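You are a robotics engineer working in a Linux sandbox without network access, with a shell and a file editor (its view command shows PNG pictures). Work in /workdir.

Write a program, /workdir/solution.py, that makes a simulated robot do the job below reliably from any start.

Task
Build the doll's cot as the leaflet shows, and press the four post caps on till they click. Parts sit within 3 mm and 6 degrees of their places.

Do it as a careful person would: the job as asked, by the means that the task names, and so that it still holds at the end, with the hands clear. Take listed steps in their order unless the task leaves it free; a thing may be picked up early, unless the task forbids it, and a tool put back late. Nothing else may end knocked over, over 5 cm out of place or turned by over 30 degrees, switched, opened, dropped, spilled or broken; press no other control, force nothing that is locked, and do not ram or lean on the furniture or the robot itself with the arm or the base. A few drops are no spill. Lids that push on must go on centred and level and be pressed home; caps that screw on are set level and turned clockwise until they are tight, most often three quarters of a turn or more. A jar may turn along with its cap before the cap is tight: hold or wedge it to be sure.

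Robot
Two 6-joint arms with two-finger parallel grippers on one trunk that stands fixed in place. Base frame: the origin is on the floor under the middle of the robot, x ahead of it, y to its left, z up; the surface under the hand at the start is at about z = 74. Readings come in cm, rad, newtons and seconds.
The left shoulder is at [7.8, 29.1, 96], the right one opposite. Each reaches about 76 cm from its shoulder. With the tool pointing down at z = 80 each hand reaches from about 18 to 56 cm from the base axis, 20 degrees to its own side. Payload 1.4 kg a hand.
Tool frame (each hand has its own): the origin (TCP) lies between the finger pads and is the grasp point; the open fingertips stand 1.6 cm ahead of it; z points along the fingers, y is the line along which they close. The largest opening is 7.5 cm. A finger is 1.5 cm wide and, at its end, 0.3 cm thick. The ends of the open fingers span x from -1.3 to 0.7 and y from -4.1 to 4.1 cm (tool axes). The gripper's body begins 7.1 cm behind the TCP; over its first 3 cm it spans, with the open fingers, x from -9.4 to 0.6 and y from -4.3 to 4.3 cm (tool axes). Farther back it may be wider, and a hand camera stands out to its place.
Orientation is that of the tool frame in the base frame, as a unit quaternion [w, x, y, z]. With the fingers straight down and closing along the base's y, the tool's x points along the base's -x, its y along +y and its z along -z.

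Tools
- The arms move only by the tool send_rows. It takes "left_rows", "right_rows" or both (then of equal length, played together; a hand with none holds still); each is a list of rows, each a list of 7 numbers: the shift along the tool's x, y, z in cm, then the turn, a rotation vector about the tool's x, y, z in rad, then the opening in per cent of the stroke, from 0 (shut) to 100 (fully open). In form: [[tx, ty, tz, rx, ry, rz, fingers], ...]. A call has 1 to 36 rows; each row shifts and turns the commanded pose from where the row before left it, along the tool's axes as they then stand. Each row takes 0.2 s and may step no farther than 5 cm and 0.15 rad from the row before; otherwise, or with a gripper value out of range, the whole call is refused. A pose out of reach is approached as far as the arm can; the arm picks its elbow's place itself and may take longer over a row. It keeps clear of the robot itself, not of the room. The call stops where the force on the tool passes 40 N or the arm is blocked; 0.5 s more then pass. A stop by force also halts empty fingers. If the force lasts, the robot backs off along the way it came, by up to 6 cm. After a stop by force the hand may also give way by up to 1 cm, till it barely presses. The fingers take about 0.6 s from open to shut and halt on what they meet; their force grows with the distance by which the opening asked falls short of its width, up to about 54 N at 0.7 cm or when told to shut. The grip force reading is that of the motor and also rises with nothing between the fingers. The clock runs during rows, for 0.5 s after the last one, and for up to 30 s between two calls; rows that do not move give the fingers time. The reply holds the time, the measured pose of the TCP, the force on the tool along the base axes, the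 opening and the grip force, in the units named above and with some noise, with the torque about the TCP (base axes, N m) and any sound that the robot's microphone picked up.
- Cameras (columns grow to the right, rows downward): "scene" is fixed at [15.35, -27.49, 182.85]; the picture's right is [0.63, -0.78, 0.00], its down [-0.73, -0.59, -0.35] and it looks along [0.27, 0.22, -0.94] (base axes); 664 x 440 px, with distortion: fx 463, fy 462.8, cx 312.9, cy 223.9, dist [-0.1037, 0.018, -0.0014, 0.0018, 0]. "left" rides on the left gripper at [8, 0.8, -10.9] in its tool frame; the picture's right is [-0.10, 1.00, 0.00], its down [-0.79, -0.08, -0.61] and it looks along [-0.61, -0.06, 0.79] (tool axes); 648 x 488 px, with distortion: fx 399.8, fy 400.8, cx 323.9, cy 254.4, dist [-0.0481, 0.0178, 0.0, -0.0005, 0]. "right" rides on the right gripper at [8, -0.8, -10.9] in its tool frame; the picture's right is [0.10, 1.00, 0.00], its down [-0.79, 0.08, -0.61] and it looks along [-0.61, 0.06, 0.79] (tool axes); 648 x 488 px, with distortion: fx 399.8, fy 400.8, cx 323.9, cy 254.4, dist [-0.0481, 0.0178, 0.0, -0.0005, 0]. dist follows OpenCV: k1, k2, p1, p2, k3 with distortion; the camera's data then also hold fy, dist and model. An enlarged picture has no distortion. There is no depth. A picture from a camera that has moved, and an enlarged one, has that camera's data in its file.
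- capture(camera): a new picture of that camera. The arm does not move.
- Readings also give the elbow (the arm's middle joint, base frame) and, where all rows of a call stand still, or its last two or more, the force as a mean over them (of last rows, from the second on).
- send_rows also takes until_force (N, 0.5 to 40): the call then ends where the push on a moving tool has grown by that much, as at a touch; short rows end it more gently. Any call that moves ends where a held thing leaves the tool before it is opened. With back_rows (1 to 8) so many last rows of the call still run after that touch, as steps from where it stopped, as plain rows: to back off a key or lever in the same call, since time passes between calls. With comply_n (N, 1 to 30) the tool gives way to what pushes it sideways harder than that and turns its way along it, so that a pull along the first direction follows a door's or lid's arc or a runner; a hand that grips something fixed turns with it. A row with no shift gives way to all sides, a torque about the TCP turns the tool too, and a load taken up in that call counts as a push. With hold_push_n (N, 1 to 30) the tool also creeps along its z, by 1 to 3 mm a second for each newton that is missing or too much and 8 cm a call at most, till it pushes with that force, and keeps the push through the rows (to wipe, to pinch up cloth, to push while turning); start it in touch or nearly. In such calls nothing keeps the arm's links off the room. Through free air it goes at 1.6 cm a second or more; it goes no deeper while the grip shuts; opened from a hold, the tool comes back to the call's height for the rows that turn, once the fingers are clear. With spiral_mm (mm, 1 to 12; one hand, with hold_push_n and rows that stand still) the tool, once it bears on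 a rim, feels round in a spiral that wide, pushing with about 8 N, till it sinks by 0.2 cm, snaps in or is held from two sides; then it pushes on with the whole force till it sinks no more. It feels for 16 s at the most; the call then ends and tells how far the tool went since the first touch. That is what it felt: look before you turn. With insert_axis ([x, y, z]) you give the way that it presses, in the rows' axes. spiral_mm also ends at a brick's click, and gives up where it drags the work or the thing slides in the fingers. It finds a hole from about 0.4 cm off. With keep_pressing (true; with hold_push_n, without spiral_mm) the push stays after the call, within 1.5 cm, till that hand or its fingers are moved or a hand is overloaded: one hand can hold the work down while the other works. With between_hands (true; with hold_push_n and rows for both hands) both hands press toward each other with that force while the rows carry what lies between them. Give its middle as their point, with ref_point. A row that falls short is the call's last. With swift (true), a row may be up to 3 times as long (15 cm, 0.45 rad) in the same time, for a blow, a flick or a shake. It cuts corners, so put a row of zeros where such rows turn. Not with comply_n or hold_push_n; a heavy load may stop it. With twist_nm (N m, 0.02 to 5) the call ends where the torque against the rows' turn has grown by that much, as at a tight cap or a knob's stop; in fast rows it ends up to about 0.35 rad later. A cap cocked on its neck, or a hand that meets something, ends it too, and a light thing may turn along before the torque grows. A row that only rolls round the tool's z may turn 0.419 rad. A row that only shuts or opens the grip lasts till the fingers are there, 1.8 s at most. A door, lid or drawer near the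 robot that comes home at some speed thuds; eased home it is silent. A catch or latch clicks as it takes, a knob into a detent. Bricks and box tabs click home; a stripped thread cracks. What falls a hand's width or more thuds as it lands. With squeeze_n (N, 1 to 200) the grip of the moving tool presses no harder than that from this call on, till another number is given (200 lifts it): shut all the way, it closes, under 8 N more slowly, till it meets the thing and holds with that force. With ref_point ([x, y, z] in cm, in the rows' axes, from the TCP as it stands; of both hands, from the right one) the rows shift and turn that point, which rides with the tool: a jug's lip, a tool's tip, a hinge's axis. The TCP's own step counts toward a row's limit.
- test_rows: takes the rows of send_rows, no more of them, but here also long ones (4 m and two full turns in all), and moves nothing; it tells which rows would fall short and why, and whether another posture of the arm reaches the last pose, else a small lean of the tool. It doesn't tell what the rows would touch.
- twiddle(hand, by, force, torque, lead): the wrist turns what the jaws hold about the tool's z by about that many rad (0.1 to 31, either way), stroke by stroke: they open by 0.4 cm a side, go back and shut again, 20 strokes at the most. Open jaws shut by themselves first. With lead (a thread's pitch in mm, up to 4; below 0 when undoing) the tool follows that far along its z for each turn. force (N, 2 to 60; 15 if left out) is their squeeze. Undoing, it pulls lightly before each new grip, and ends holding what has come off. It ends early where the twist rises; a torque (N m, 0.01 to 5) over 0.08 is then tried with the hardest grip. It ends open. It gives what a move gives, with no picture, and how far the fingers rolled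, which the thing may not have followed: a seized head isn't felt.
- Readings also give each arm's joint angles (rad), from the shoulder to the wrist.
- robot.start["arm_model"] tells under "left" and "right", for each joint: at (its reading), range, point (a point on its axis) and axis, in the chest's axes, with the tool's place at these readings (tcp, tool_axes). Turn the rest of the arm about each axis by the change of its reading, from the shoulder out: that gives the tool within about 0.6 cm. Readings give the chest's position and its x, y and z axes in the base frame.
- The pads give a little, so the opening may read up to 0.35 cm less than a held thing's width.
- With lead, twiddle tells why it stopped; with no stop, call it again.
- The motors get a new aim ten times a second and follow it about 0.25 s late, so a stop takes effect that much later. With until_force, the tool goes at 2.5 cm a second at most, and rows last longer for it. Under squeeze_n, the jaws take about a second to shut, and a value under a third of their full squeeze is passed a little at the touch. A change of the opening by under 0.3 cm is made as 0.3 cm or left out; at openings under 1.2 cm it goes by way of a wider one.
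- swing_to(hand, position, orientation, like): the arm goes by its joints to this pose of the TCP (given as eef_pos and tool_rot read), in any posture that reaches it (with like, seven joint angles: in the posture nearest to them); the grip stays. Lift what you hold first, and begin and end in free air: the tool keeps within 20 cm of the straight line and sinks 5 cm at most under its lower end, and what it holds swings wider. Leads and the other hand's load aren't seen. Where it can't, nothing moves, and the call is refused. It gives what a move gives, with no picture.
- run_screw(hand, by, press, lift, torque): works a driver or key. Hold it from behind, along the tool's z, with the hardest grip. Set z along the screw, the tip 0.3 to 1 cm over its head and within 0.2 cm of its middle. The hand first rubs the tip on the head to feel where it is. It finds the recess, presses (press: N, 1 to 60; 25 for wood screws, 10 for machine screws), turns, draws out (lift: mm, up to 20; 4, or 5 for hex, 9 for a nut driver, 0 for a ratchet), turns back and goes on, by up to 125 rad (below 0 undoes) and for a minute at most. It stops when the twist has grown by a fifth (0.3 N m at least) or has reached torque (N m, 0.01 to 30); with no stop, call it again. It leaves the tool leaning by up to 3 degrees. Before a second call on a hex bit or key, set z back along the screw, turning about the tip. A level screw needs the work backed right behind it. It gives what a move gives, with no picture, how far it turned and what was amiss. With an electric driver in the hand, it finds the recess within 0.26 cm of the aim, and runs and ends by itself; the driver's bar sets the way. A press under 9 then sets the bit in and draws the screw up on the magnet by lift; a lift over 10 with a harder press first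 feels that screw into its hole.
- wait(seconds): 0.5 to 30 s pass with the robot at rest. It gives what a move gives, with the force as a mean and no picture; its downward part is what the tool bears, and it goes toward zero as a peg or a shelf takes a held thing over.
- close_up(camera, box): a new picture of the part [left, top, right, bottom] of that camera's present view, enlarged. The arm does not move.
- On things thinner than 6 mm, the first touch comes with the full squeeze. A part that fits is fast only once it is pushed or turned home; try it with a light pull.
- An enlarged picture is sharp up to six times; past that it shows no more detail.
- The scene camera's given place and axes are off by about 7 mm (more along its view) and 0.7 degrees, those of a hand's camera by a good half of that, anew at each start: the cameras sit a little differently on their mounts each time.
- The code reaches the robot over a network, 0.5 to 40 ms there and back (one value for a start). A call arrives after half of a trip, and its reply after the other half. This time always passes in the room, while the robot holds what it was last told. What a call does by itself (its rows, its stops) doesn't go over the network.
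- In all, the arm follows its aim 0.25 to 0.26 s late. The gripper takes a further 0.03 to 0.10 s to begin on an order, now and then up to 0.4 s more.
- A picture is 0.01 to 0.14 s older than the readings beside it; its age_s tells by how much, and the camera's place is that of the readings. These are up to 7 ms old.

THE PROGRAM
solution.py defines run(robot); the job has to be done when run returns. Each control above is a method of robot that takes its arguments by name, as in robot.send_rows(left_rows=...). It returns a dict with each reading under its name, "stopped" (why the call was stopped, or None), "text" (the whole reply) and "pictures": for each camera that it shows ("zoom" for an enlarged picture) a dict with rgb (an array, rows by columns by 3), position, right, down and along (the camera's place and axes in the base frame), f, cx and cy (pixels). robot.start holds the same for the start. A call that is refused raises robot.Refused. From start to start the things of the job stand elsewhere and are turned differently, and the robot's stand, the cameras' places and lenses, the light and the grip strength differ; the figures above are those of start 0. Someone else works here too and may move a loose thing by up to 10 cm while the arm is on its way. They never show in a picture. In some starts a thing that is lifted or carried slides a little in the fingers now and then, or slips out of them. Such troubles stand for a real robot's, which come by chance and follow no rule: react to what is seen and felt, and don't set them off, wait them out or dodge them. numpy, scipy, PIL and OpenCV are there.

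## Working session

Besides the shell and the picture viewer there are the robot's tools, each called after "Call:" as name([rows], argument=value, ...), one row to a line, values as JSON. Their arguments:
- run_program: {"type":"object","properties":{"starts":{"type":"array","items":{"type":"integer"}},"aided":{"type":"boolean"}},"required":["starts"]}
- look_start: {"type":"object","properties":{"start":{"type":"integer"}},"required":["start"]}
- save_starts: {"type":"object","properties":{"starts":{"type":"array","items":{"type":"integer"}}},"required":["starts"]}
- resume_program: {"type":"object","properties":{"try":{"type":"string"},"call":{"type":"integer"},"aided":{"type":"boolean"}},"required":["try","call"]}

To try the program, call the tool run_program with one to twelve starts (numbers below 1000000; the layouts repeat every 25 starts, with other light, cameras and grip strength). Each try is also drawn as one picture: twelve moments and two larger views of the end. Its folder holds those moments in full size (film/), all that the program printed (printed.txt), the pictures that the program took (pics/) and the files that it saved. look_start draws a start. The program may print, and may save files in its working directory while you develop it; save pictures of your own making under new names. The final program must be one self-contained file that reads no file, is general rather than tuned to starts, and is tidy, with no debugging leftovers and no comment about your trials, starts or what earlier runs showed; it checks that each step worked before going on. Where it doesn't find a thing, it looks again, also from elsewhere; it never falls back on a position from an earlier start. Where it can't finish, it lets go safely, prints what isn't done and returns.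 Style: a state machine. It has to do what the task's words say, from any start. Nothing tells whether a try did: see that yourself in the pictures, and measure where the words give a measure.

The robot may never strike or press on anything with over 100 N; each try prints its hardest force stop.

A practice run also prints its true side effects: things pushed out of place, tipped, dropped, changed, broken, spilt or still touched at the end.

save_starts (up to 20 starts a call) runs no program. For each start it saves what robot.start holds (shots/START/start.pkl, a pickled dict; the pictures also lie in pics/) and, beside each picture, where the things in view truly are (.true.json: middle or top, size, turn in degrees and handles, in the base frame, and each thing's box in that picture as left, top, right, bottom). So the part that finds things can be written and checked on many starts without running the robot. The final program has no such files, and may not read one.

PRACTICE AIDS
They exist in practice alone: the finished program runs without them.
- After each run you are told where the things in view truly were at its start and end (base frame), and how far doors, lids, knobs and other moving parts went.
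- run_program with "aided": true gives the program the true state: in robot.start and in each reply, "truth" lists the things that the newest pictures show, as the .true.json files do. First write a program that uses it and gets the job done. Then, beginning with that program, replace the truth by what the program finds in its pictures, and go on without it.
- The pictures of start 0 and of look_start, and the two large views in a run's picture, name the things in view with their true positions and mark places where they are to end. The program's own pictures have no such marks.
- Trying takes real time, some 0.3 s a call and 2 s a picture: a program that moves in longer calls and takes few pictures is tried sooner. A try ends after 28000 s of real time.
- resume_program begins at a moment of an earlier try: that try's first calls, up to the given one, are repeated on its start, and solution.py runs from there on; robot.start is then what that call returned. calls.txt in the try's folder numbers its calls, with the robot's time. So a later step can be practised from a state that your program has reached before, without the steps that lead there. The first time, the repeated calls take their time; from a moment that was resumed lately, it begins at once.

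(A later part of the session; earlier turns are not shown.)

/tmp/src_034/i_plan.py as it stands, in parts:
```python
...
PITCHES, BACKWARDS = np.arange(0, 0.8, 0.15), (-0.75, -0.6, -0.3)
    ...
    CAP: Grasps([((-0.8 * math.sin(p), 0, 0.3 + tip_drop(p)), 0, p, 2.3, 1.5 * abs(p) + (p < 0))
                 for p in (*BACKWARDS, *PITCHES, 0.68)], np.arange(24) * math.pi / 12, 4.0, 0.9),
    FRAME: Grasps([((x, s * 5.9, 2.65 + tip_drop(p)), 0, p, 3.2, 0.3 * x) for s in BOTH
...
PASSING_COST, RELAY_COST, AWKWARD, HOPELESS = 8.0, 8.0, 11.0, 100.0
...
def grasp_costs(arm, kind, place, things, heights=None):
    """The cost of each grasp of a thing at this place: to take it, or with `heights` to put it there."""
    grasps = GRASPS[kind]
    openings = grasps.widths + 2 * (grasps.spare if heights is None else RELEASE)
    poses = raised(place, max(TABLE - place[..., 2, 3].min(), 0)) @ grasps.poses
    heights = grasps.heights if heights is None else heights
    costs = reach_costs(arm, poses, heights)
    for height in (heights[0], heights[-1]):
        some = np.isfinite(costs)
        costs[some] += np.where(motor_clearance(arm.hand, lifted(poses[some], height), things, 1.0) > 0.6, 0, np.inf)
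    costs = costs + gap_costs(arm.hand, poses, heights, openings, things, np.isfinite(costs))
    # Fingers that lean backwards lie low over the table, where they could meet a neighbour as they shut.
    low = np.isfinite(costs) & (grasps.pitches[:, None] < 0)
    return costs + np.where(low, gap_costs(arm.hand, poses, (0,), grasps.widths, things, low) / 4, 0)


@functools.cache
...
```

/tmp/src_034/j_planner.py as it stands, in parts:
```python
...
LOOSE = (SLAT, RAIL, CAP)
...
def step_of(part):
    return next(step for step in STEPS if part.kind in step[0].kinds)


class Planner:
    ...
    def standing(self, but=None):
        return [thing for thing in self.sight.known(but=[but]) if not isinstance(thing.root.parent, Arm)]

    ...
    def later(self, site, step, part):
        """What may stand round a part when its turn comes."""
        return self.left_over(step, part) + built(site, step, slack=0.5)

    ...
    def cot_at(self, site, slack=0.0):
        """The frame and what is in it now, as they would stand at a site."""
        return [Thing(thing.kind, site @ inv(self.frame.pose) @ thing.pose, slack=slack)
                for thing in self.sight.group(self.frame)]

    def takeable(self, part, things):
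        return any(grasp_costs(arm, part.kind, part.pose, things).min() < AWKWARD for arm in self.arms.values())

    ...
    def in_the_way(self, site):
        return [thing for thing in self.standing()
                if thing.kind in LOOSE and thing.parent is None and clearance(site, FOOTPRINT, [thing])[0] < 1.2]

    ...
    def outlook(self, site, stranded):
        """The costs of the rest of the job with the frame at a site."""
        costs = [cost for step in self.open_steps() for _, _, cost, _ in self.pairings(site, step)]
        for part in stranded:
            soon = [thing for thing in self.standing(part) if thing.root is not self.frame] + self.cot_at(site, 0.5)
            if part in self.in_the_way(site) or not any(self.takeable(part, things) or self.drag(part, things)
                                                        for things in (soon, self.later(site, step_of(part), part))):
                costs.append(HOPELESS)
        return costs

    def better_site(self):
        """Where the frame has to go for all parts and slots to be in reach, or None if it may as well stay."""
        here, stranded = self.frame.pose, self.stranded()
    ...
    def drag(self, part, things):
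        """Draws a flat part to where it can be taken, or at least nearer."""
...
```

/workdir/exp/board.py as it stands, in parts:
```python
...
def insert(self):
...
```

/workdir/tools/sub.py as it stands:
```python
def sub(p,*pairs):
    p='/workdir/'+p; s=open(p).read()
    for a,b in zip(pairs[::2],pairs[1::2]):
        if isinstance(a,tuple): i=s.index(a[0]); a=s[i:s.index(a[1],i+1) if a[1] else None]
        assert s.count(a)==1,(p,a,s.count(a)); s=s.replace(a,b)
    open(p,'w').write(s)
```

```bash
cd /workdir && cat > /tmp/e.py <<'EOF'
import sys; sys.path.insert(0,'tools')
from sub import sub
sub('src/j_planner.py', ("        for part in stranded:\n            soon =", "        return costs\n\n    def better_site"),
'''        for part in stranded:
            others = [thing for thing in self.standing(part) if thing.root is not self.frame]
            cot, fixed = self.cot_at(site, 0.5), [thing for thing in others if thing.kind not in LOOSE]
            if part in self.in_the_way(site):
                costs.append(HOPELESS)
            elif not any(self.takeable(part, things) or self.drag(part, things)
                         for things in (others + cot, self.later(site, step_of(part), part))):
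                costs.append(AWKWARD if self.takeable(part, fixed + cot) else HOPELESS)
''')
sub('src/i_plan.py', "for p in (*BACKWARDS, *PITCHES, 0.68)]", "for p in (*BACKWARDS, -0.68, -0.5, *PITCHES, 0.68)]")
EOF
python3 /tmp/e.py && python3 tools/build.py exp/all.py && T=dry bash tools/pt.sh 6 12 16 8
```

```text
6: set_:slat set_:rame set_: cap t t t d d e e e e e e e e <frame carry 71> l l p p p p {The cot is built.} [3819, 598] 66s
8: set_: cap t t t d hand:oard d e e e e e e e e <frame carry 70> <frame enter 95> l l p p p p {The cot is built.} [3655, 554] 36s
12: set_: cap set_:rame t t t d d <frame carry 98> <frame enter 92> e e e e e e e e <frame carry 65> <frame carry 98> <frame enter 96> l l p p p p {The cot is built.} [3577, 563] 34s
16: set_: cap set_:rame t t t d <frame dip 99> d e e e e <frame enter 93> e e e e <frame carry 77> l l p p p p {The cot is built.} [3621, 584] 44s
```

Call:
run_program(starts=[506,508,516,512,518,521,523,510,513,503,501,524])

```text
start 506: the program ran to its end; ended at 1567 s after 1061 calls; force stops 0; side effects: none; picture: runs/035_start506/film.png
truly, at the start (base frame, cm): cot frame middle [42.1, -14.1, 82.0], turned 91.0 degrees; bed slat middle [44.9, -39.0, 74.5], turned -160.0 degrees; bed slat middle [59.3, -48.8, 74.5], turned -53.0 degrees; bed slat middle [43.6, -59.9, 74.5], turned -106.0 degrees; headboard middle [44.0, 11.2, 80.2], turned -102.0 degrees; footboard middle [42.4, 3.7, 78.7], turned -102.0 degrees; cot spindle middle [26.0, 20.0, 80.6], turned 174.0 degrees; cot spindle middle [25.5, 15.5, 80.6], turned 174.0 degrees; cot spindle middle [25.1, 11.1, 80.6], turned 174.0 degrees; cot spindle middle [24.6, 6.6, 80.6], turned 174.0 degrees; cot spindle middle [30.9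, 19.5, 80.6], turned 174.0 degrees; cot spindle middle [30.5, 15.0, 80.6], turned 174.0 degrees; cot spindle middle [30.0, 10.6, 80.6], turned 174.0 degrees; cot spindle middle [29.6, 6.1, 80.6], turned 174.0 degrees; top rail middle [27.3, -42.2, 74.7], turned -95.0 degrees; top rail middle [32.2, -49.4, 74.7], turned -90.0 degrees
truly, at the end (base frame, cm): cot frame middle [42.1, -14.0, 82.0], turned 91.0 degrees; bed slat middle [42.1, -14.0, 78.3], turned -89.0 degrees; bed slat middle [41.8, -7.2, 78.3], turned -89.0 degrees; bed slat middle [42.1, -20.8, 78.3], turned -89.0 degrees; headboard middle [41.8, -2.2, 84.4], turned -89.0 degrees; footboard middle [42.3, -25.9, 82.9], turned -88.0 degrees; cot spindle middle [35.6, -11.9, 83.2], turned 114.0 degrees; cot spindle middle [48.6, -20.8, 83.2], turned 91.0 degrees; cot spindle middle [48.5, -16.2, 83.2], turned 91.0 degrees; cot spindle middle [35.8, -21.1, 83.2], turned 91.0 degrees; cot spindle middle [35.5, -7.3, 83.2], turned 92.0 degrees; cot spindle middle [48.4, -11.6, 83.2], turned 91.0 degrees; cot spindle middle [48.3, -7.0, 83.2], turned 91.0 degrees; cot spindle middle [35.7, -16.5, 83.2], turned 159.0 degrees; top rail middle [35.7, -14.2, 88.2], turned 91.0 degrees; top rail middle [48.5, -13.9, 88.2], turned 91.0 degrees
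Setback: the right arm fell short.
The cot is built.
filled 19 [1061] [218] 102

start 508: the program ran to its end; ended at 1404 s after 964 calls; force stops 0; side effects: none; picture: runs/035_start508/film.png
truly, at the start (base frame, cm): cot frame middle [42.8, -10.8, 82.0], turned 82.0 degrees; bed slat middle [29.3, -12.5, 74.5], turned 176.0 degrees; bed slat middle [43.7, -43.4, 74.5], turned 116.0 degrees; bed slat middle [42.9, -33.8, 74.5], turned 115.0 degrees; headboard middle [46.1, 21.1, 80.2], turned -103.0 degrees; footboard middle [44.3, 13.7, 78.7], turned -103.0 degrees; cot spindle middle [28.4, 22.7, 80.6], turned -174.0 degrees; cot spindle middle [28.8, 18.2, 80.6], turned -174.0 degrees; cot spindle middle [29.3, 13.8, 80.6], turned -174.0 degrees; cot spindle middle [29.8, 9.3, 80.6], turned -174.0 degrees; cot spindle middle [33.3, 23.2, 80.6], turned -174.0 degrees; cot spindle middle [33.8, 18.8, 80.6], turned -174.0 degrees; cot spindle middle [34.3, 14.3, 80.6], turned -174.0 degrees; cot spindle middle [34.7, 9.8, 80.6], turned -174.0 degrees; top rail middle [21.9, -47.6, 74.7], turned 68.0 degrees; top rail middle [46.4, -60.0, 74.7], turned 13.0 degrees
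truly, at the end (base frame, cm): cot frame middle [42.8, -10.8, 82.0], turned 82.0 degrees; bed slat middle [42.8, -10.8, 78.3], turned 81.0 degrees; bed slat middle [41.7, -17.5, 78.3], turned 82.0 degrees; headboard middle [41.1, -22.5, 84.4], turned 82.0 degrees; footboard middle [44.5, 1.0, 82.9], turned -99.0 degrees; cot spindle middle [36.1, -12.1, 83.2], turned -165.0 degrees; cot spindle middle [48.8, -14.0, 83.2], turned 104.0 degrees; cot spindle middle [50.2, -4.9, 83.2], turned 104.0 degrees; cot spindle middle [35.5, -16.7, 83.2], turned 37.0 degrees; cot spindle middle [36.8, -7.5, 83.2], turned 127.0 degrees; cot spindle middle [37.5, -3.0, 83.2], turned 172.0 degrees; cot spindle middle [49.5, -9.4, 83.2], turned 125.0 degrees; cot spindle middle [48.2, -18.5, 83.2], turned 149.0 degrees; top rail middle [36.5, -9.8, 88.2], turned -98.0 degrees; top rail middle [49.1, -11.7, 88.2], turned 82.0 degrees; post cap middle [38.2, 2.0, 90.1], turned -34.0 degrees
The cot is built.
filled 19 [964] [191] 99

start 516: the program ran to its end; ended at 1520 s after 1081 calls; force stops 0; side effects: none; picture: runs/035_start516/film.png
truly, at the start (base frame, cm): cot frame middle [47.9, -11.4, 82.0], turned 180.0 degrees; bed slat middle [58.7, -42.0, 74.5], turned -137.0 degrees; bed slat middle [25.7, -31.5, 74.5], turned -4.0 degrees; bed slat middle [58.6, -54.8, 74.5], turned -90.0 degrees; headboard middle [46.6, 16.6, 80.2], turned -83.0 degrees; footboard middle [47.5, 9.0, 78.7], turned -83.0 degrees; cot spindle middle [31.0, 20.0, 80.6], turned 161.0 degrees; cot spindle middle [29.5, 15.8, 80.6], turned 161.0 degrees; cot spindle middle [28.0, 11.5, 80.6], turned 161.0 degrees; cot spindle middle [26.5, 7.3, 80.6], turned 161.0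 degrees; cot spindle middle [35.7, 18.4, 80.6], turned 161.0 degrees; cot spindle middle [34.2, 14.1, 80.6], turned 161.0 degrees; cot spindle middle [32.7, 9.9, 80.6], turned 161.0 degrees; cot spindle middle [31.2, 5.6, 80.6], turned 161.0 degrees; top rail middle [31.0, -50.5, 74.7], turned -89.0 degrees; top rail middle [43.5, -52.2, 74.7], turned -70.0 degrees
truly, at the end (base frame, cm): cot frame middle [41.9, -8.7, 82.0], turned 180.0 degrees; bed slat middle [35.1, -8.7, 78.3], turned 1.0 degrees; bed slat middle [48.6, -8.8, 78.3], turned 0.0 degrees; bed slat middle [41.8, -8.8, 78.3], turned 0.0 degrees; headboard middle [30.0, -8.7, 84.4], turned -180.0 degrees; footboard middle [53.8, -8.7, 82.9], turned 0.0 degrees; cot spindle middle [35.0, -2.3, 83.2], turned 90.0 degrees; cot spindle middle [48.8, -15.1, 83.2], turned 90.0 degrees; cot spindle middle [44.2, -2.3, 83.2], turned 157.0 degrees; cot spindle middle [35.0, -15.1, 83.2], turned 134.0 degrees; cot spindle middle [39.6, -2.3, 83.2], turned -180.0 degrees; cot spindle middle [48.8, -2.3, 83.2], turned 90.0 degrees; cot spindle middle [44.2, -15.1, 83.2], turned 112.0 degrees; cot spindle middle [39.6, -15.1, 83.2], turned 135.0 degrees; top rail middle [41.9, -15.1, 88.2], turned 0.0 degrees; top rail middle [41.9, -2.3, 88.2], turned 0.0 degrees
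The cot is built.
filled 19 [1081] [231] 110

start 512: the program ran to its end; ended at 1653 s after 1173 calls; force stops 0; side effects: none; picture: runs/035_start512/film.png
truly, at the start (base frame, cm): cot frame middle [53.4, -4.0, 82.0], turned 90.0 degrees; bed slat middle [63.2, -25.8, 74.5], turned -86.0 degrees; bed slat middle [65.6, -34.4, 74.5], turned -112.0 degrees; bed slat middle [64.2, -46.7, 74.5], turned 21.0 degrees; headboard middle [57.4, 24.3, 80.2], turned -97.0 degrees; footboard middle [56.5, 16.8, 78.7], turned -97.0 degrees; cot spindle middle [40.5, 37.5, 80.6], turned -179.0 degrees; cot spindle middle [40.6, 33.0, 80.6], turned -179.0 degrees; cot spindle middle [40.7, 28.5, 80.6], turned -179.0 degrees; cot spindle middle [40.8, 24.0, 80.6], turned -179.0 degrees; cot spindle middle [45.5, 37.6, 80.6], turned -179.0 degrees; cot spindle middle [45.6, 33.1, 80.6], turned -179.0 degrees; cot spindle middle [45.7, 28.6, 80.6], turned -179.0 degrees; cot spindle middle [45.8, 24.1, 80.6], turned -179.0 degrees; top rail middle [38.4, -37.6, 74.7], turned 71.0 degrees; top rail middle [52.0, -41.8, 74.7], turned 97.0 degrees
truly, at the end (base frame, cm): cot frame middle [44.3, -1.1, 82.0], turned 75.0 degrees; bed slat middle [42.5, -7.7, 78.3], turned -105.0 degrees; bed slat middle [46.1, 5.4, 78.3], turned -105.0 degrees; bed slat middle [44.2, -1.1, 78.3], turned 75.0 degrees; headboard middle [47.4, 10.4, 84.4], turned -105.0 degrees; footboard middle [41.2, -12.6, 82.9], turned -105.0 degrees; cot spindle middle [38.8, 2.8, 83.2], turned 97.0 degrees; cot spindle middle [49.9, -5.0, 83.2], turned 120.0 degrees; cot spindle middle [51.1, -0.5, 83.2], turned -105.0 degrees; cot spindle middle [37.6, -1.7, 83.2],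 turned 98.0 degrees; cot spindle middle [40.0, 7.2, 83.2], turned 165.0 degrees; cot spindle middle [48.7, -9.4, 83.2], turned 165.0 degrees; cot spindle middle [36.4, -6.1, 83.2], turned 165.0 degrees; top rail middle [38.2, 0.5, 88.2], turned 75.0 degrees; top rail middle [50.5, -2.7, 88.2], turned -105.0 degrees; post cap middle [53.6, 8.7, 90.1], turned -175.0 degrees
Setback: the hand is held up over the post cap.
The cot is built.
filled 19 [1173] [249] 128

start 518: the program ran to its end; ended at 2132 s after 1628 calls; force stops 0; side effects: none; picture: runs/035_start518/film.png
truly, at the start (base frame, cm): cot frame middle [59.3, -16.0, 82.0], turned 8.0 degrees; bed slat middle [62.9, -39.0, 74.5], turned -83.0 degrees; bed slat middle [75.4, -48.3, 74.5], turned 120.0 degrees; bed slat middle [64.7, -62.7, 74.5], turned 54.0 degrees; headboard middle [63.2, 12.8, 80.2], turned -58.0 degrees; footboard middle [67.3, 6.4, 78.7], turned -58.0 degrees; cot spindle middle [47.1, 18.0, 80.6], turned 166.0 degrees; cot spindle middle [46.0, 13.7, 80.6], turned 166.0 degrees; cot spindle middle [45.0, 9.3, 80.6], turned 166.0 degrees; cot spindle middle [43.9, 4.9, 80.6], turned 166.0 degrees; cot spindle middle [51.9, 16.9, 80.6], turned 166.0 degrees; cot spindle middle [50.9, 12.5, 80.6], turned 166.0 degrees; cot spindle middle [49.8, 8.1, 80.6], turned 166.0 degrees; cot spindle middle [48.8, 3.7, 80.6], turned 166.0 degrees; top rail middle [42.8, -61.5, 74.7], turned 97.0 degrees; top rail middle [50.6, -40.6, 74.7], turned -84.0 degrees
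truly, at the end (base frame, cm): cot frame middle [50.5, -19.2, 82.0], turned 74.0 degrees; bed slat middle [48.7, -25.7, 78.3], turned -106.0 degrees; bed slat middle [50.6, -19.2, 78.3], turned 74.0 degrees; bed slat middle [52.4, -12.7, 78.3], turned 74.0 degrees; headboard middle [53.8, -7.7, 84.4], turned -106.0 degrees; footboard middle [47.2, -30.6, 82.9], turned -106.0 degrees; cot spindle middle [45.0, -15.2, 83.2], turned -151.0 degrees; cot spindle middle [42.5, -24.0, 83.2], turned 96.0 degrees; cot spindle middle [56.0, -23.1, 83.2], turned 73.0 degrees; cot spindle middle [54.8, -27.6, 83.2], turned 95.0 degrees; cot spindle middle [46.3, -10.7, 83.2], turned 164.0 degrees; cot spindle middle [43.7, -19.6, 83.2], turned 164.0 degrees; cot spindle middle [58.6, -14.3, 83.2], turned 119.0 degrees; cot spindle middle [57.3, -18.7, 83.2], turned 164.0 degrees; top rail middle [56.7, -20.9, 88.2], turned -106.0 degrees; top rail middle [44.3, -17.4, 88.2], turned 74.0 degrees
Setback: the hand is held up at the footboard.
Setback: the post cap does not go in.
Setback: the post cap does not go in.
The cot is built.
filled 19 [1628] [304] 145

start 521: the program ran to its end; ended at 1506 s after 905 calls; force stops 0; side effects: none; picture: runs/035_start521/film.png
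truly, at the start (base frame, cm): cot frame middle [50.1, -13.6, 82.0], turned -152.0 degrees; bed slat middle [56.8, -64.4, 74.5], turned -76.0 degrees; bed slat middle [49.0, -33.4, 74.5], turned -109.0 degrees; bed slat middle [57.8, -41.4, 74.5], turned -86.0 degrees; headboard middle [67.4, 13.3, 80.2], turned -97.0 degrees; footboard middle [66.5, 5.7, 78.7], turned -97.0 degrees; cot spindle middle [40.0, 17.7, 80.6], turned -160.0 degrees; cot spindle middle [41.5, 13.5, 80.6], turned -160.0 degrees; cot spindle middle [43.0, 9.2, 80.6], turned -160.0 degrees; cot spindle middle [44.5, 5.0, 80.6], turned -160.0 degrees; cot spindle middle [44.7, 19.4, 80.6], turned -160.0 degrees; cot spindle middle [46.2, 15.1, 80.6], turned -160.0 degrees; cot spindle middle [47.7, 10.9, 80.6], turned -160.0 degrees; cot spindle middle [49.2, 6.7, 80.6], turned -160.0 degrees; top rail middle [69.5, -48.8, 74.7], turned -87.0 degrees; top rail middle [45.8, -58.4, 74.7], turned 85.0 degrees
truly, at the end (base frame, cm): cot frame middle [46.1, -13.8, 82.0], turned -135.0 degrees; bed slat middle [46.0, -13.8, 78.3], turned -135.0 degrees; bed slat middle [41.2, -18.5, 78.3], turned -136.0 degrees; bed slat middle [50.9, -9.0, 78.3], turned -136.0 degrees; headboard middle [54.6, -5.5, 84.4], turned -136.0 degrees; footboard middle [37.7, -22.1, 82.9], turned -136.0 degrees; cot spindle middle [43.3, -7.6, 83.2], turned 134.0 degrees; cot spindle middle [49.0, -20.0, 83.2], turned 134.0 degrees; cot spindle middle [55.5, -13.5, 83.2], turned -158.0 degrees; cot spindle middle [52.3, -16.7, 83.2], turned 179.0 degrees; cot spindle middle [36.7, -14.1, 83.2], turned 180.0 degrees; cot spindle middle [40.0, -10.9, 83.2], turned -135.0 degrees; cot spindle middle [46.6, -4.4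, 83.2], turned -113.0 degrees; cot spindle middle [45.7, -23.2, 83.2], turned 134.0 degrees; top rail middle [66.4, -27.0, 74.7], turned -89.0 degrees; top rail middle [50.6, -18.3, 88.2], turned -136.0 degrees
Setback: the spindle is out of sight.
Setback: there is no way to go on.
Setback: there is no way to go on.
Setback: there is no way to go on.
Setback: there is no way to go on.
Setback: there is no way to go on.
Setback: there is no way to go on.
Setback: there is no way to go on.
Setback: there is no way to go on.
Setback: there is no way to go on.
Setback: there is no way to go on.
Not done: 1 top rail, 4 post cap
filled 14 [905] [196] 300

start 523: the program ran to its end; ended at 1630 s after 1134 calls; force stops 0; side effects: none; picture: runs/035_start523/film.png
truly, at the start (base frame, cm): cot frame middle [47.5, -22.3, 82.0], turned -94.0 degrees; bed slat middle [60.7, -40.8, 74.5], turned -77.0 degrees; bed slat middle [56.1, -50.2, 74.5], turned -77.0 degrees; bed slat middle [60.7, -66.4, 74.5], turned 50.0 degrees; headboard middle [62.4, 8.3, 80.2], turned -112.0 degrees; footboard middle [59.6, 1.2, 78.7], turned -112.0 degrees; cot spindle middle [41.6, 17.6, 80.6], turned -173.0 degrees; cot spindle middle [42.2, 13.2, 80.6], turned -173.0 degrees; cot spindle middle [42.7, 8.7, 80.6], turned -173.0 degrees; cot spindle middle [43.3, 4.2, 80.6], turned -173.0 degrees; cot spindle middle [46.6, 18.3, 80.6], turned -173.0 degrees; cot spindle middle [47.2, 13.8, 80.6], turned -173.0 degrees; cot spindle middle [47.7, 9.3, 80.6], turned -173.0 degrees; cot spindle middle [48.3, 4.9, 80.6], turned -173.0 degrees; top rail middle [44.1, -59.5, 74.7], turned -93.0 degrees; top rail middle [52.1, -70.9, 74.7], turned -90.0 degrees
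truly, at the end (base frame, cm): cot frame middle [47.7, -11.5, 82.0], turned -15.0 degrees; bed slat middle [41.1, -9.7, 78.3], turned -15.0 degrees; bed slat middle [54.2, -13.2, 78.3], turned -15.0 degrees; bed slat middle [47.6, -11.6, 78.3], turned 165.0 degrees; headboard middle [59.1, -14.6, 84.4], turned 165.0 degrees; footboard middle [36.2, -8.4, 82.9], turned 165.0 degrees; cot spindle middle [47.1, -4.7, 83.2], turned -150.0 degrees; cot spindle middle [43.8, -17.1, 83.2], turned 165.0 degrees; cot spindle middle [56.0, -7.2, 83.2], turned 97.0 degrees; cot spindle middle [52.7, -19.5, 83.2], turned 143.0 degrees; cot spindle middle [42.7, -3.5, 83.2], turned 120.0 degrees; cot spindle middle [51.6, -6.0, 83.2], turned 142.0 degrees; cot spindle middle [48.2, -18.3, 83.2], turned -172.0 degrees; cot spindle middle [39.3, -15.9, 83.2], turned 165.0 degrees; top rail middle [46.0, -17.7, 88.2], turned -15.0 degrees; top rail middle [49.4, -5.4, 88.2], turned -15.0 degrees
Setback: the spindle is out of sight.
The cot is built.
filled 19 [1134] [225] 166

start 510: the program ran to its end; ended at 1517 s after 1016 calls; force stops 0; side effects: none; picture: runs/035_start510/film.png
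truly, at the start (base frame, cm): cot frame middle [51.1, -6.6, 82.0], turned 92.0 degrees; bed slat middle [69.9, -8.4, 74.5], turned -1.0 degrees; bed slat middle [59.0, -32.9, 74.5], turned -115.0 degrees; bed slat middle [71.6, -46.2, 74.5], turned 42.0 degrees; headboard middle [60.4, 30.7, 80.2], turned -95.0 degrees; footboard middle [59.7, 23.1, 78.7], turned -95.0 degrees; cot spindle middle [36.1, 34.6, 80.6], turned -162.0 degrees; cot spindle middle [37.6, 30.3, 80.6], turned -162.0 degrees; cot spindle middle [39.0, 26.1, 80.6], turned -162.0 degrees; cot spindle middle [40.4, 21.8, 80.6], turned -162.0 degrees; cot spindle middle [40.9, 36.2, 80.6], turned -162.0 degrees; cot spindle middle [42.3, 31.9, 80.6], turned -162.0 degrees; cot spindle middle [43.7, 27.6, 80.6], turned -162.0 degrees; cot spindle middle [45.1, 23.4, 80.6], turned -162.0 degrees; top rail middle [47.8, -37.6, 74.7], turned 104.0 degrees; top rail middle [39.2, -28.7, 74.7], turned 90.0 degrees
truly, at the end (base frame, cm): cot frame middle [40.8, 1.5, 82.0], turned 90.0 degrees; bed slat middle [40.9, 8.3, 78.3], turned -90.0 degrees; bed slat middle [40.9, -5.4, 78.3], turned -90.0 degrees; bed slat middle [40.7, 1.4, 78.3], turned 90.0 degrees; headboard middle [40.8, -10.4, 84.4], turned -90.0 degrees; footboard middle [40.8, 13.3, 82.9], turned -90.0 degrees; cot spindle middle [34.4, -0.8, 83.2], turned 158.0 degrees; cot spindle middle [47.2, 3.8, 83.2], turned -89.0 degrees; cot spindle middle [34.4, 3.8, 83.2], turned 157.0 degrees; cot spindle middle [47.2, 8.4, 83.2], turned -112.0 degrees; cot spindle middle [34.4, 8.4, 83.2], turned 90.0 degrees; cot spindle middle [34.4, -5.4, 83.2], turned 112.0 degrees; cot spindle middle [47.2, -0.8, 83.2], turned -90.0 degrees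; cot spindle middle [47.2, -5.5, 83.2], turned -136.0 degrees; top rail middle [47.2, 1.5, 88.2], turned -90.0 degrees; top rail middle [34.4, 1.5, 88.2], turned 90.0 degrees
The cot is built.
filled 19 [1016] [198] 116

start 513: the program ran to its end; ended at 1730 s after 1199 calls; force stops 0; side effects: none; picture: runs/035_start513/film.png
truly, at the start (base frame, cm): cot frame middle [42.9, -6.6, 82.0], turned -4.0 degrees; bed slat middle [54.8, -36.3, 74.5], turned -100.0 degrees; bed slat middle [33.4, -22.1, 74.5], turned 87.0 degrees; bed slat middle [64.0, -16.6, 74.5], turned -161.0 degrees; headboard middle [63.0, 13.5, 80.2], turned -82.0 degrees; footboard middle [64.2, 6.0, 78.7], turned -82.0 degrees; cot spindle middle [36.4, 24.9, 80.6], turned -168.0 degrees; cot spindle middle [37.3, 20.5, 80.6], turned -168.0 degrees; cot spindle middle [38.2, 16.1, 80.6], turned -168.0 degrees; cot spindle middle [39.1, 11.7, 80.6], turned -168.0 degrees; cot spindle middle [41.3, 25.9, 80.6], turned -168.0 degrees; cot spindle middle [42.2, 21.5, 80.6], turned -168.0 degrees; cot spindle middle [43.1, 17.1, 80.6], turned -168.0 degrees; cot spindle middle [44.0, 12.7, 80.6], turned -168.0 degrees; top rail middle [37.4, -46.3, 74.7], turned -87.0 degrees; top rail middle [43.5, -44.4, 74.7], turned -92.0 degrees
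truly, at the end (base frame, cm): cot frame middle [41.1, -11.3, 82.0], turned 74.0 degrees; bed slat middle [39.2, -17.8, 78.3], turned -106.0 degrees; bed slat middle [43.0, -4.8, 78.3], turned 74.0 degrees; bed slat middle [41.2, -11.3, 78.3], turned -106.0 degrees; headboard middle [38.0, -22.7, 84.4], turned -106.0 degrees; footboard middle [44.3, 0.2, 82.9], turned -106.0 degrees; cot spindle middle [35.6, -7.3, 83.2], turned 97.0 degrees; cot spindle middle [46.7, -15.2, 83.2], turned 165.0 degrees; cot spindle middle [45.5, -19.7, 83.2], turned 142.0 degrees; cot spindle middle [48.0, -10.8, 83.2], turned 142.0 degrees; cot spindle middle [33.1, -16.2, 83.2], turned 143.0 degrees; cot spindle middle [34.4, -11.8, 83.2], turned 164.0 degrees; cot spindle middle [36.8, -2.9, 83.2], turned 164.0 degrees; cot spindle middle [49.2, -6.3, 83.2], turned -128.0 degrees; top rail middle [35.0, -9.6, 88.2], turned 74.0 degrees; top rail middle [47.3, -13.0, 88.2], turned 74.0 degrees
Setback: the post cap is gone.
The cot is built.
filled 19 [1199] [243] 152

start 503: the program ran to its end; ended at 1819 s after 1370 calls; force stops 0; side effects: none; picture: runs/035_start503/film.png
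truly, at the start (base frame, cm): cot frame middle [60.9, -23.1, 82.0], turned 104.0 degrees; bed slat middle [35.0, -43.6, 74.5], turned -167.0 degrees; bed slat middle [60.0, -68.0, 74.5], turned -100.0 degrees; bed slat middle [63.4, -49.9, 74.5], turned 84.0 degrees; headboard middle [57.6, 9.1, 80.2], turned -125.0 degrees; footboard middle [53.3, 2.9, 78.7], turned -125.0 degrees; cot spindle middle [34.9, 5.1, 80.6], turned -169.0 degrees; cot spindle middle [35.7, 0.6, 80.6], turned -169.0 degrees; cot spindle middle [36.6, -3.8, 80.6], turned -169.0 degrees; cot spindle middle [37.4, -8.2, 80.6], turned -169.0 degrees; cot spindle middle [39.8, 6.0, 80.6], turned -169.0 degrees; cot spindle middle [40.6, 1.6, 80.6], turned -169.0 degrees; cot spindle middle [41.5, -2.9, 80.6], turned -169.0 degrees; cot spindle middle [42.3, -7.3, 80.6], turned -169.0 degrees; top rail middle [41.5, -55.0, 74.7], turned -90.0 degrees; top rail middle [49.4, -57.6, 74.7], turned -86.0 degrees
truly, at the end (base frame, cm): cot frame middle [51.8, -25.7, 82.0], turned 61.0 degrees; bed slat middle [48.5, -31.6, 78.3], turned -119.0 degrees; bed slat middle [51.7, -25.6, 78.3], turned -119.0 degrees; bed slat middle [55.0, -19.8, 78.3], turned 61.0 degrees; headboard middle [57.6, -15.3, 84.4], turned -119.0 degrees; footboard middle [46.0, -36.1, 82.9], turned 61.0 degrees; cot spindle middle [58.5, -26.8, 83.2], turned 105.0 degrees; cot spindle middle [42.8, -28.6, 83.2], turned -163.0 degrees; cot spindle middle [53.9, -34.9, 83.2], turned 60.0 degrees; cot spindle middle [47.3, -20.5, 83.2], turned -119.0 degrees; cot spindle middle [56.2, -30.9, 83.2], turned 128.0 degrees; cot spindle middle [60.7, -22.8, 83.2], turned 83.0 degrees; cot spindle middle [49.6, -16.6,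 83.2], turned 163.0 degrees; cot spindle middle [45.0, -24.6, 83.2], turned -143.0 degrees; top rail middle [46.1, -22.6, 88.2], turned 61.0 degrees; top rail middle [57.3, -28.8, 88.2], turned 61.0 degrees
Setback: the spindle sticks.
Setback: the spindle sticks.
The cot is built.
filled 19 [1370] [253] 132

start 501: the program ran to its end; ended at 1307 s after 618 calls; force stops 0; side effects: none; picture: runs/035_start501/film.png
truly, at the start (base frame, cm): cot frame middle [49.3, -9.7, 82.0], turned 94.0 degrees; bed slat middle [59.4, -27.3, 74.5], turned 87.0 degrees; bed slat middle [54.2, -37.0, 74.5], turned 171.0 degrees; bed slat middle [48.1, -66.5, 74.5], turned -163.0 degrees; headboard middle [55.1, 16.4, 80.2], turned -105.0 degrees; footboard middle [53.1, 9.1, 78.7], turned -105.0 degrees; cot spindle middle [34.2, 26.7, 80.6], turned -176.0 degrees; cot spindle middle [34.6, 22.2, 80.6], turned -176.0 degrees; cot spindle middle [34.9, 17.8, 80.6], turned -176.0 degrees; cot spindle middle [35.2, 13.3, 80.6], turned -176.0 degrees; cot spindle middle [39.2, 27.1, 80.6], turned -176.0 degrees; cot spindle middle [39.5, 22.6, 80.6], turned -176.0 degrees; cot spindle middle [39.9, 18.1, 80.6], turned -176.0 degrees; cot spindle middle [40.2, 13.6, 80.6], turned -176.0 degrees; top rail middle [34.8, -43.2, 74.7], turned 105.0 degrees; top rail middle [47.4, -44.4, 74.7], turned -94.0 degrees
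truly, at the end (base frame, cm): cot frame middle [42.5, -8.4, 82.0], turned 60.0 degrees; bed slat middle [42.5, -8.5, 78.3], turned 60.0 degrees; bed slat middle [39.1, -14.3, 78.3], turned -120.0 degrees; bed slat middle [46.0, -2.6, 78.3], turned -120.0 degrees; headboard middle [55.4, 16.3, 80.2], turned -104.0 degrees; footboard middle [48.5, 1.9, 82.9], turned -121.0 degrees; cot spindle middle [34.2, 26.7, 80.6], turned -176.0 degrees; cot spindle middle [34.6, 22.2, 80.6], turned -176.0 degrees; cot spindle middle [34.9, 17.8, 80.6], turned -176.0 degrees; cot spindle middle [35.2, 13.3, 80.6], turned -176.0 degrees; cot spindle middle [39.2, 27.1, 80.6], turned -176.0 degrees; cot spindle middle [39.5, 22.6, 80.6], turned -176.0 degrees; cot spindle middle [40.2, 13.6, 80.6], turned -176.0 degrees; top rail middle [34.8, -43.2, 74.7], turned 105.0 degrees; top rail middle [47.4, -44.4, 74.7], turned -94.0 degrees; post cap middle [38.5, 7.6, 75.2], turned 39.0 degrees
Setback: the fingers missed the slat.
Setback: the left arm stopped in row 6 (left hand): the held thing left the tool; the commanded pose is now the measured one.
Setback: there is no way to go on.
Setback: there is no way to go on.
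Setback: there is no way to go on.
Setback: there is no way to go on.
Setback: there is no way to go on.
Setback: there is no way to go on.
Setback: there is no way to go on.
Setback: there is no way to go on.
Setback: there is no way to go on.
Not done: 1 headboard or footboard, 8 spindle, 2 top rail, 4 post cap
filled 4 [618] [176] 136

start 524: the program ran to its end; ended at 1747 s after 1260 calls; force stops 0; side effects: none; picture: runs/035_start524/film.png
truly, at the start (base frame, cm): cot frame middle [41.5, -19.5, 82.0], turned -90.0 degrees; bed slat middle [23.9, -23.7, 74.5], turned -27.0 degrees; bed slat middle [62.3, -47.8, 74.5], turned -71.0 degrees; bed slat middle [47.0, -57.1, 74.5], turned 132.0 degrees; headboard middle [52.0, 8.4, 80.2], turned -102.0 degrees; footboard middle [50.4, 1.0, 78.7], turned -102.0 degrees; cot spindle middle [26.7, 18.1, 80.6], turned -146.0 degrees; cot spindle middle [29.2, 14.4, 80.6], turned -146.0 degrees; cot spindle middle [31.8, 10.7, 80.6], turned -146.0 degrees; cot spindle middle [34.3, 7.0, 80.6], turned -146.0 degrees; cot spindle middle [30.8, 21.0, 80.6], turned -146.0 degrees; cot spindle middle [33.3, 17.3, 80.6], turned -146.0 degrees; cot spindle middle [35.9, 13.6, 80.6], turned -146.0 degrees; cot spindle middle [38.4, 9.9, 80.6], turned -146.0 degrees; top rail middle [31.6, -47.7, 74.7], turned -90.0 degrees; top rail middle [37.4, -47.3, 74.7], turned 87.0 degrees
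truly, at the end (base frame, cm): cot frame middle [41.5, -19.5, 82.0], turned -90.0 degrees; bed slat middle [41.4, -19.6, 78.3], turned -90.0 degrees; bed slat middle [41.6, -26.4, 78.3], turned -90.0 degrees; bed slat middle [41.4, -12.7, 78.3], turned 90.0 degrees; headboard middle [41.5, -7.6, 84.4], turned -90.0 degrees; footboard middle [41.4, -31.4, 82.9], turned -90.0 degrees; cot spindle middle [47.9, -26.4, 83.2], turned 113.0 degrees; cot spindle middle [47.9, -12.6, 83.2], turned 112.0 degrees; cot spindle middle [35.1, -17.2, 83.2], turned 113.0 degrees; cot spindle middle [35.1, -26.4, 83.2], turned -90.0 degrees; cot spindle middle [35.1, -21.8, 83.2], turned -128.0 degrees; cot spindle middle [35.1, -12.6, 83.2], turned -179.0 degrees; cot spindle middle [47.9, -21.8, 83.2], turned 157.0 degrees; cot spindle middle [47.9, -17.2, 83.2], turned 179.0 degrees; top rail middle [47.9, -19.5, 88.2], turned -90.0 degrees; top rail middle [35.0, -19.5, 88.2], turned -90.0 degrees
Setback: the spindle stand is gone.
Setback: the spindle is out of sight.
Setback: the right arm fell short.
The cot is built.
filled 19 [1260] [245] 119
```

```bash
cd /workdir && cp -r src /tmp/src_035 && python3 tools/brief.py runs/035_start521 runs/035_start501 | cut -c1-260; tail -60 runs/035_start501/log.txt | cut -c1-220
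```

```text
# runs/035_start521
 SEARCH46
63 r op rail p0.75 c18.7 moved(6.9,-1.4)
73 r op rail p0.75 c19.9 drag(-0.6,0.1,-0.01)
88 r frame p0.45 c4.0 set (-0.5,0.3,0.00)
111 r op rail p0.75 c21.2 drag(-1.2,-0.2,-0.02)
126 r slat p0.55 c4.8 none43 none44 none45. P-0.29/0.97 none46 C-0.13/1.12 none47 none48. none49. P-0.77/0.51 S-0.79/-0.78 none50 C-0.78/-0.77 H-0.17 ok n76 s1.0 z-0.16 T(1.0,76.0,76.0,0)
193 r slat p0.75 c4.5 none56 none57 none58. P-0.69/0.43 S-0.79/-0.69 none59 none61 none60 C-0.78/-0.64 H-0.12 ok n57 s0.91 z-0.02 T(0.7,54.0,52.0,-0)
238 r slat p0.55 c4.8 none66 none67 none68. P-0.77/0.59 S-0.84/-0.77 none69 C-0.82/-0.77 H-0.08 ok n81 s1.0 z-0.07 T(1.0,80.0,81.0,-0)
278 l adboard p0.90 c2.3 none74 none76. none78. none80. none82. none84. P-0.90/-0.51 S-1.31/-1.27 none86 C-1.21/-1.14 H-0.21 ok n68 s0.97 z0.02 T(1.0,67.0,66.0,0)
353 l otboard p1.00 c6.4 none92 none94. none96. none98. none100. P-1.05/-0.67 S-1.37/-1.36 none102 C-1.27/-1.24 H-0.17 ok n60 s0.75 z0.04 T(0.8,59.0,45.0,-0)
426 r spindle p0.75 c2.6 none108 none109 none111 none113. none115. P-1.34 H-0.11 ok n77 s0.96 z-0.03 T(0.7,73.0,74.0,-0)
473 r spindle p0.60 c2.0 none120 none121 none122. P-0.27 none123 none124. none125. P-1.31 H-0.10 ok n118 s0.97 z0.04 T(0.8,113.0,114.0,-0)
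526 r spindle p0.75 c2.4 none130 none131 none132. none133. none134. P-1.28 H-0.13 ok n102 s0.94 z0.04 T(0.8,96.0,96.0,0)
572 l spindle p0.60 c2.3 none139 none140 none141. none142. none143. P-1.27 H-0.04 ok n115 s0.99 z0.09 T(1.0,114.0,114.0,-0)
624 r spindle p0.60 c2.4 none148 none149 none150 none152 none151 !653 the spindle is out of sight! none154 none155 none156. none157. P-1.21 H-0.04 ok n113 s0.96 z-0.05 T(0.8,110.0,109.0,0)
685 l spindle p0.60 c2.3 none162 none163 none164. none165. none166. P-1.26 H-0.05 ok n121 s0.93 z0.07 T(0.9,114.0,113.0,-0)
733 l spindle p0.60 c2.4 none171 none172 none173. none174. P-0.20 none175 none176. P-1.24 H-0.04 ok n111 s0.98 z-0.05 T(1.0,110.0,109.0,-0)
790 l spindle p0.60 c2.3 none181 none182 none183. none184. P-1.21 H-0.05 ok n119 s0.97 z-0.01 T(0.9,116.0,115.0,-0)
833 r op rail p0.45 c2.1 none189 none190 none191. none192. P-1.83 H-0.12 ok n171 s0.99 z0.01 T(1.0,168.0,169.0,-0) !879 there is no way to go on! !881 there is no way to go on! !883 there is no way to go on! SEARCH885 !888 there is no way to go on! !890 there 
# runs/035_start501

50 r slat p0.55 c-0.5 drag(0.9,-0.5,-0.01)
65 r frame p0.00 c2.7 set (-0.0,0.2,-0.00)
87 r slat p0.55 c4.9 none29 none30 none31. P-0.22/1.08 none32 C-0.17/1.12 none33 none34. P-0.84/0.45 S-0.81/-0.78 none35 C-0.81/-0.77 H-0.07 ok n82 s1.0 z-0.01 T(1.0,82.0,82.0,0)
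140 r slat p0.00 c1.8 desc(0.6,-0.1,0.4) !154 the fingers missed the slat!
158 r slat p0.00 c2.2 moved(-1.0,6.6)
165 r slat p0.45 c2.1 desc(0.7,0.0,0.4) none44 none45 none46. none47. P-0.87/0.53 S-0.81/-0.78 none48 C-0.82/-0.78 H-0.10 ok n82 s1.0 z-0.01 T(1.0,82.0,82.0,-0)
215 r slat p0.55 c5.2 none53 none54 none55. none56. P-0.81/0.57 S-0.87/-0.84 none57 C-0.81/-0.79 H-0.08 ok n82 s1.0 z0.00 T(1.0,82.0,82.0,0)
264 l otboard p0.40 c2.2 none62 none64. none66. none68. none70. P-0.71/-0.36 S-1.37/-1.28 none72 C-1.33/-1.21 H-0.23 ok n64 s0.64 z-0.02 T(0.6,61.0,41.0,0)
335 l adboard p0.95 c4.4 !350 the left arm stopped in row 6 (left hand): the held thing left! !350 dboard [54.057 16.825 78.287]! SEARCH353 SEARCH377 !401 there is no way to go on! SEARCH403 !430 there is no way to go on! SEARCH432 !456 there is no way to go o
[513 p136 104s] == search
[516 p137 104s] frame in 137 left 498 0.88 0.82 0.79 x=1.2 [41.811 -8.229  1.047]
[518 p138 104s] frame in 138 left 557 0.93 0.91 0.88 x=1.1 [41.812 -8.232  1.047]
[521 p139 105s] frame in 139 right 602 0.84 0.78 0.69 x=1.0 [41.813 -8.231  1.047]
[523 p140 105s] frame in 140 right 584 0.90 0.89 0.81 x=0.8 [41.814 -8.231  1.047]
[525 p141 106s] frame in 141 right 441 0.91 0.86 0.86 x=0.8 [41.814 -8.231  1.047]
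[529 p142 106s] frame in 142 left 549 0.96 0.95 0.91 x=1.6 [41.814 -8.231  1.047]
[531 p143 106s] frame in 143 left 523 0.94 0.92 0.83 x=1.5 [41.812 -8.224  1.047]
[535 p144 106s] frame in 144 right 428 0.84 0.81 0.46 x=1.0 [41.812 -8.222  1.047]
[537 p145 107s] frame in 145 right 284 0.84 0.83 0.74 x=1.5 [41.811 -8.222  1.047]
[539 p146 107s] frame in 146 right None [41.811 -8.222  1.047]
[539 p146 107s] == choose
[539 p146 108s] TROUBLE there is no way to go on
[539 p146 108s] == recover
[541 p146 108s] == choose
[541 p146 108s] == search
[544 p147 108s] frame in 147 left 376 0.94 0.91 0.87 x=1.0 [41.811 -8.222  1.047]
[546 p148 109s] frame in 148 left 494 0.89 0.87 0.79 x=2.3 [41.81  -8.217  1.047]
[549 p149 109s] frame in 149 right 672 0.93 0.92 0.86 x=1.2 [41.808 -8.217  1.047]
[551 p150 110s] frame in 150 right 760 0.96 0.93 0.68 x=1.1 [41.809 -8.22   1.047]
[553 p151 110s] frame in 151 right 515 0.90 0.84 0.34 x=1.4 [41.811 -8.221  1.047]
[556 p152 111s] frame in 152 left 777 0.90 0.88 0.83 x=1.1 [41.811 -8.221  1.047]
[558 p153 111s] frame in 153 left 347 0.97 0.95 0.95 x=1.1 [41.811 -8.222  1.047]
[561 p154 111s] frame in 154 right 361 0.95 0.95 0.67 x=0.5 [41.811 -8.222  1.047]
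[563 p155 111s] frame in 155 right 238 0.87 0.85 0.78 x=1.2 [41.81  -8.223  1.047]
[565 p156 111s] frame in 156 right 65 0.83 0.83 0.42 x=0.5 [41.809 -8.224  1.047]
[565 p156 111s] == choose
[565 p156 127s] TROUBLE there is no way to go on
[565 p156 127s] == recover
[567 p156 127s] == choose
[567 p156 127s] == search
[569 p157 127s] frame in 157 left 606 0.94 0.94 0.88 x=1.2 [41.81  -8.225  1.047]
[571 p158 128s] frame in 158 left 719 0.91 0.89 0.78 x=1.9 [41.811 -8.227  1.047]
[574 p159 128s] frame in 159 right 696 0.98 0.96 0.83 x=0.5 [41.811 -8.227  1.047]
[576 p160 128s] frame in 160 right 493 0.84 0.80 0.56 x=1.3 [41.812 -8.231  1.047]
[578 p161 129s] frame in 161 right 504 0.95 0.93 0.86 x=0.5 [41.812 -8.231  1.047]
[581 p162 129s] frame in 162 left 598 0.95 0.92 0.90 x=0.9 [41.812 -8.233  1.047]
[583 p163 129s] frame in 163 left 332 0.87 0.84 0.77 x=1.7 [41.812 -8.235  1.047]
[586 p164 129s] frame in 164 right 223 0.87 0.83 0.54 x=0.2 [41.812 -8.234  1.047]
[588 p165 129s] frame in 165 right 166 0.89 0.88 0.76 x=1.3 [41.811 -8.235  1.047]
[590 p166 130s] frame in 166 right 136 0.57 0.51 0.21 x=0.3 [41.811 -8.235  1.047]
[590 p166 130s] == choose
[590 p166 131s] TROUBLE there is no way to go on
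[590 p166 131s] == recover
[592 p166 131s] == choose
[592 p166 131s] == search
[595 p167 131s] frame in 167 left 548 0.95 0.93 0.89 x=0.9 [41.812 -8.237  1.047]
[597 p168 131s] frame in 168 left 265 0.98 0.95 0.96 x=0.9 [41.812 -8.24   1.046]
[600 p169 132s] frame in 169 right 628 0.96 0.92 0.75 x=0.6 [41.813 -8.239  1.047]
[602 p170 132s] frame in 170 right 459 0.87 0.87 0.78 x=1.4 [41.814 -8.242  1.046]
[604 p171 133s] frame in 171 right 509 0.88 0.86 0.69 x=0.5 [41.815 -8.242  1.046]
[607 p172 133s] frame in 172 left 508 0.96 0.92 0.87 x=1.5 [41.815 -8.244  1.046]
[609 p173 134s] frame in 173 left 361 0.97 0.96 0.92 x=1.1 [41.815 -8.242  1.046]
[612 p174 134s] frame in 174 right 137 0.99 0.99 0.97 x=0.6 [41.815 -8.241  1.047]
[614 p175 134s] frame in 175 right 383 0.95 0.93 0.77 x=0.7 [41.816 -8.241  1.047]
[617 p176 134s] frame in 176 right 156 0.64 0.59 0.29 x=0.5 [41.815 -8.241  1.047]
[617 p176 134s] == choose
[617 p176 136s] TROUBLE there is no way to go on
[617 p176 136s] == give_up
[618 p176 136s] end
```

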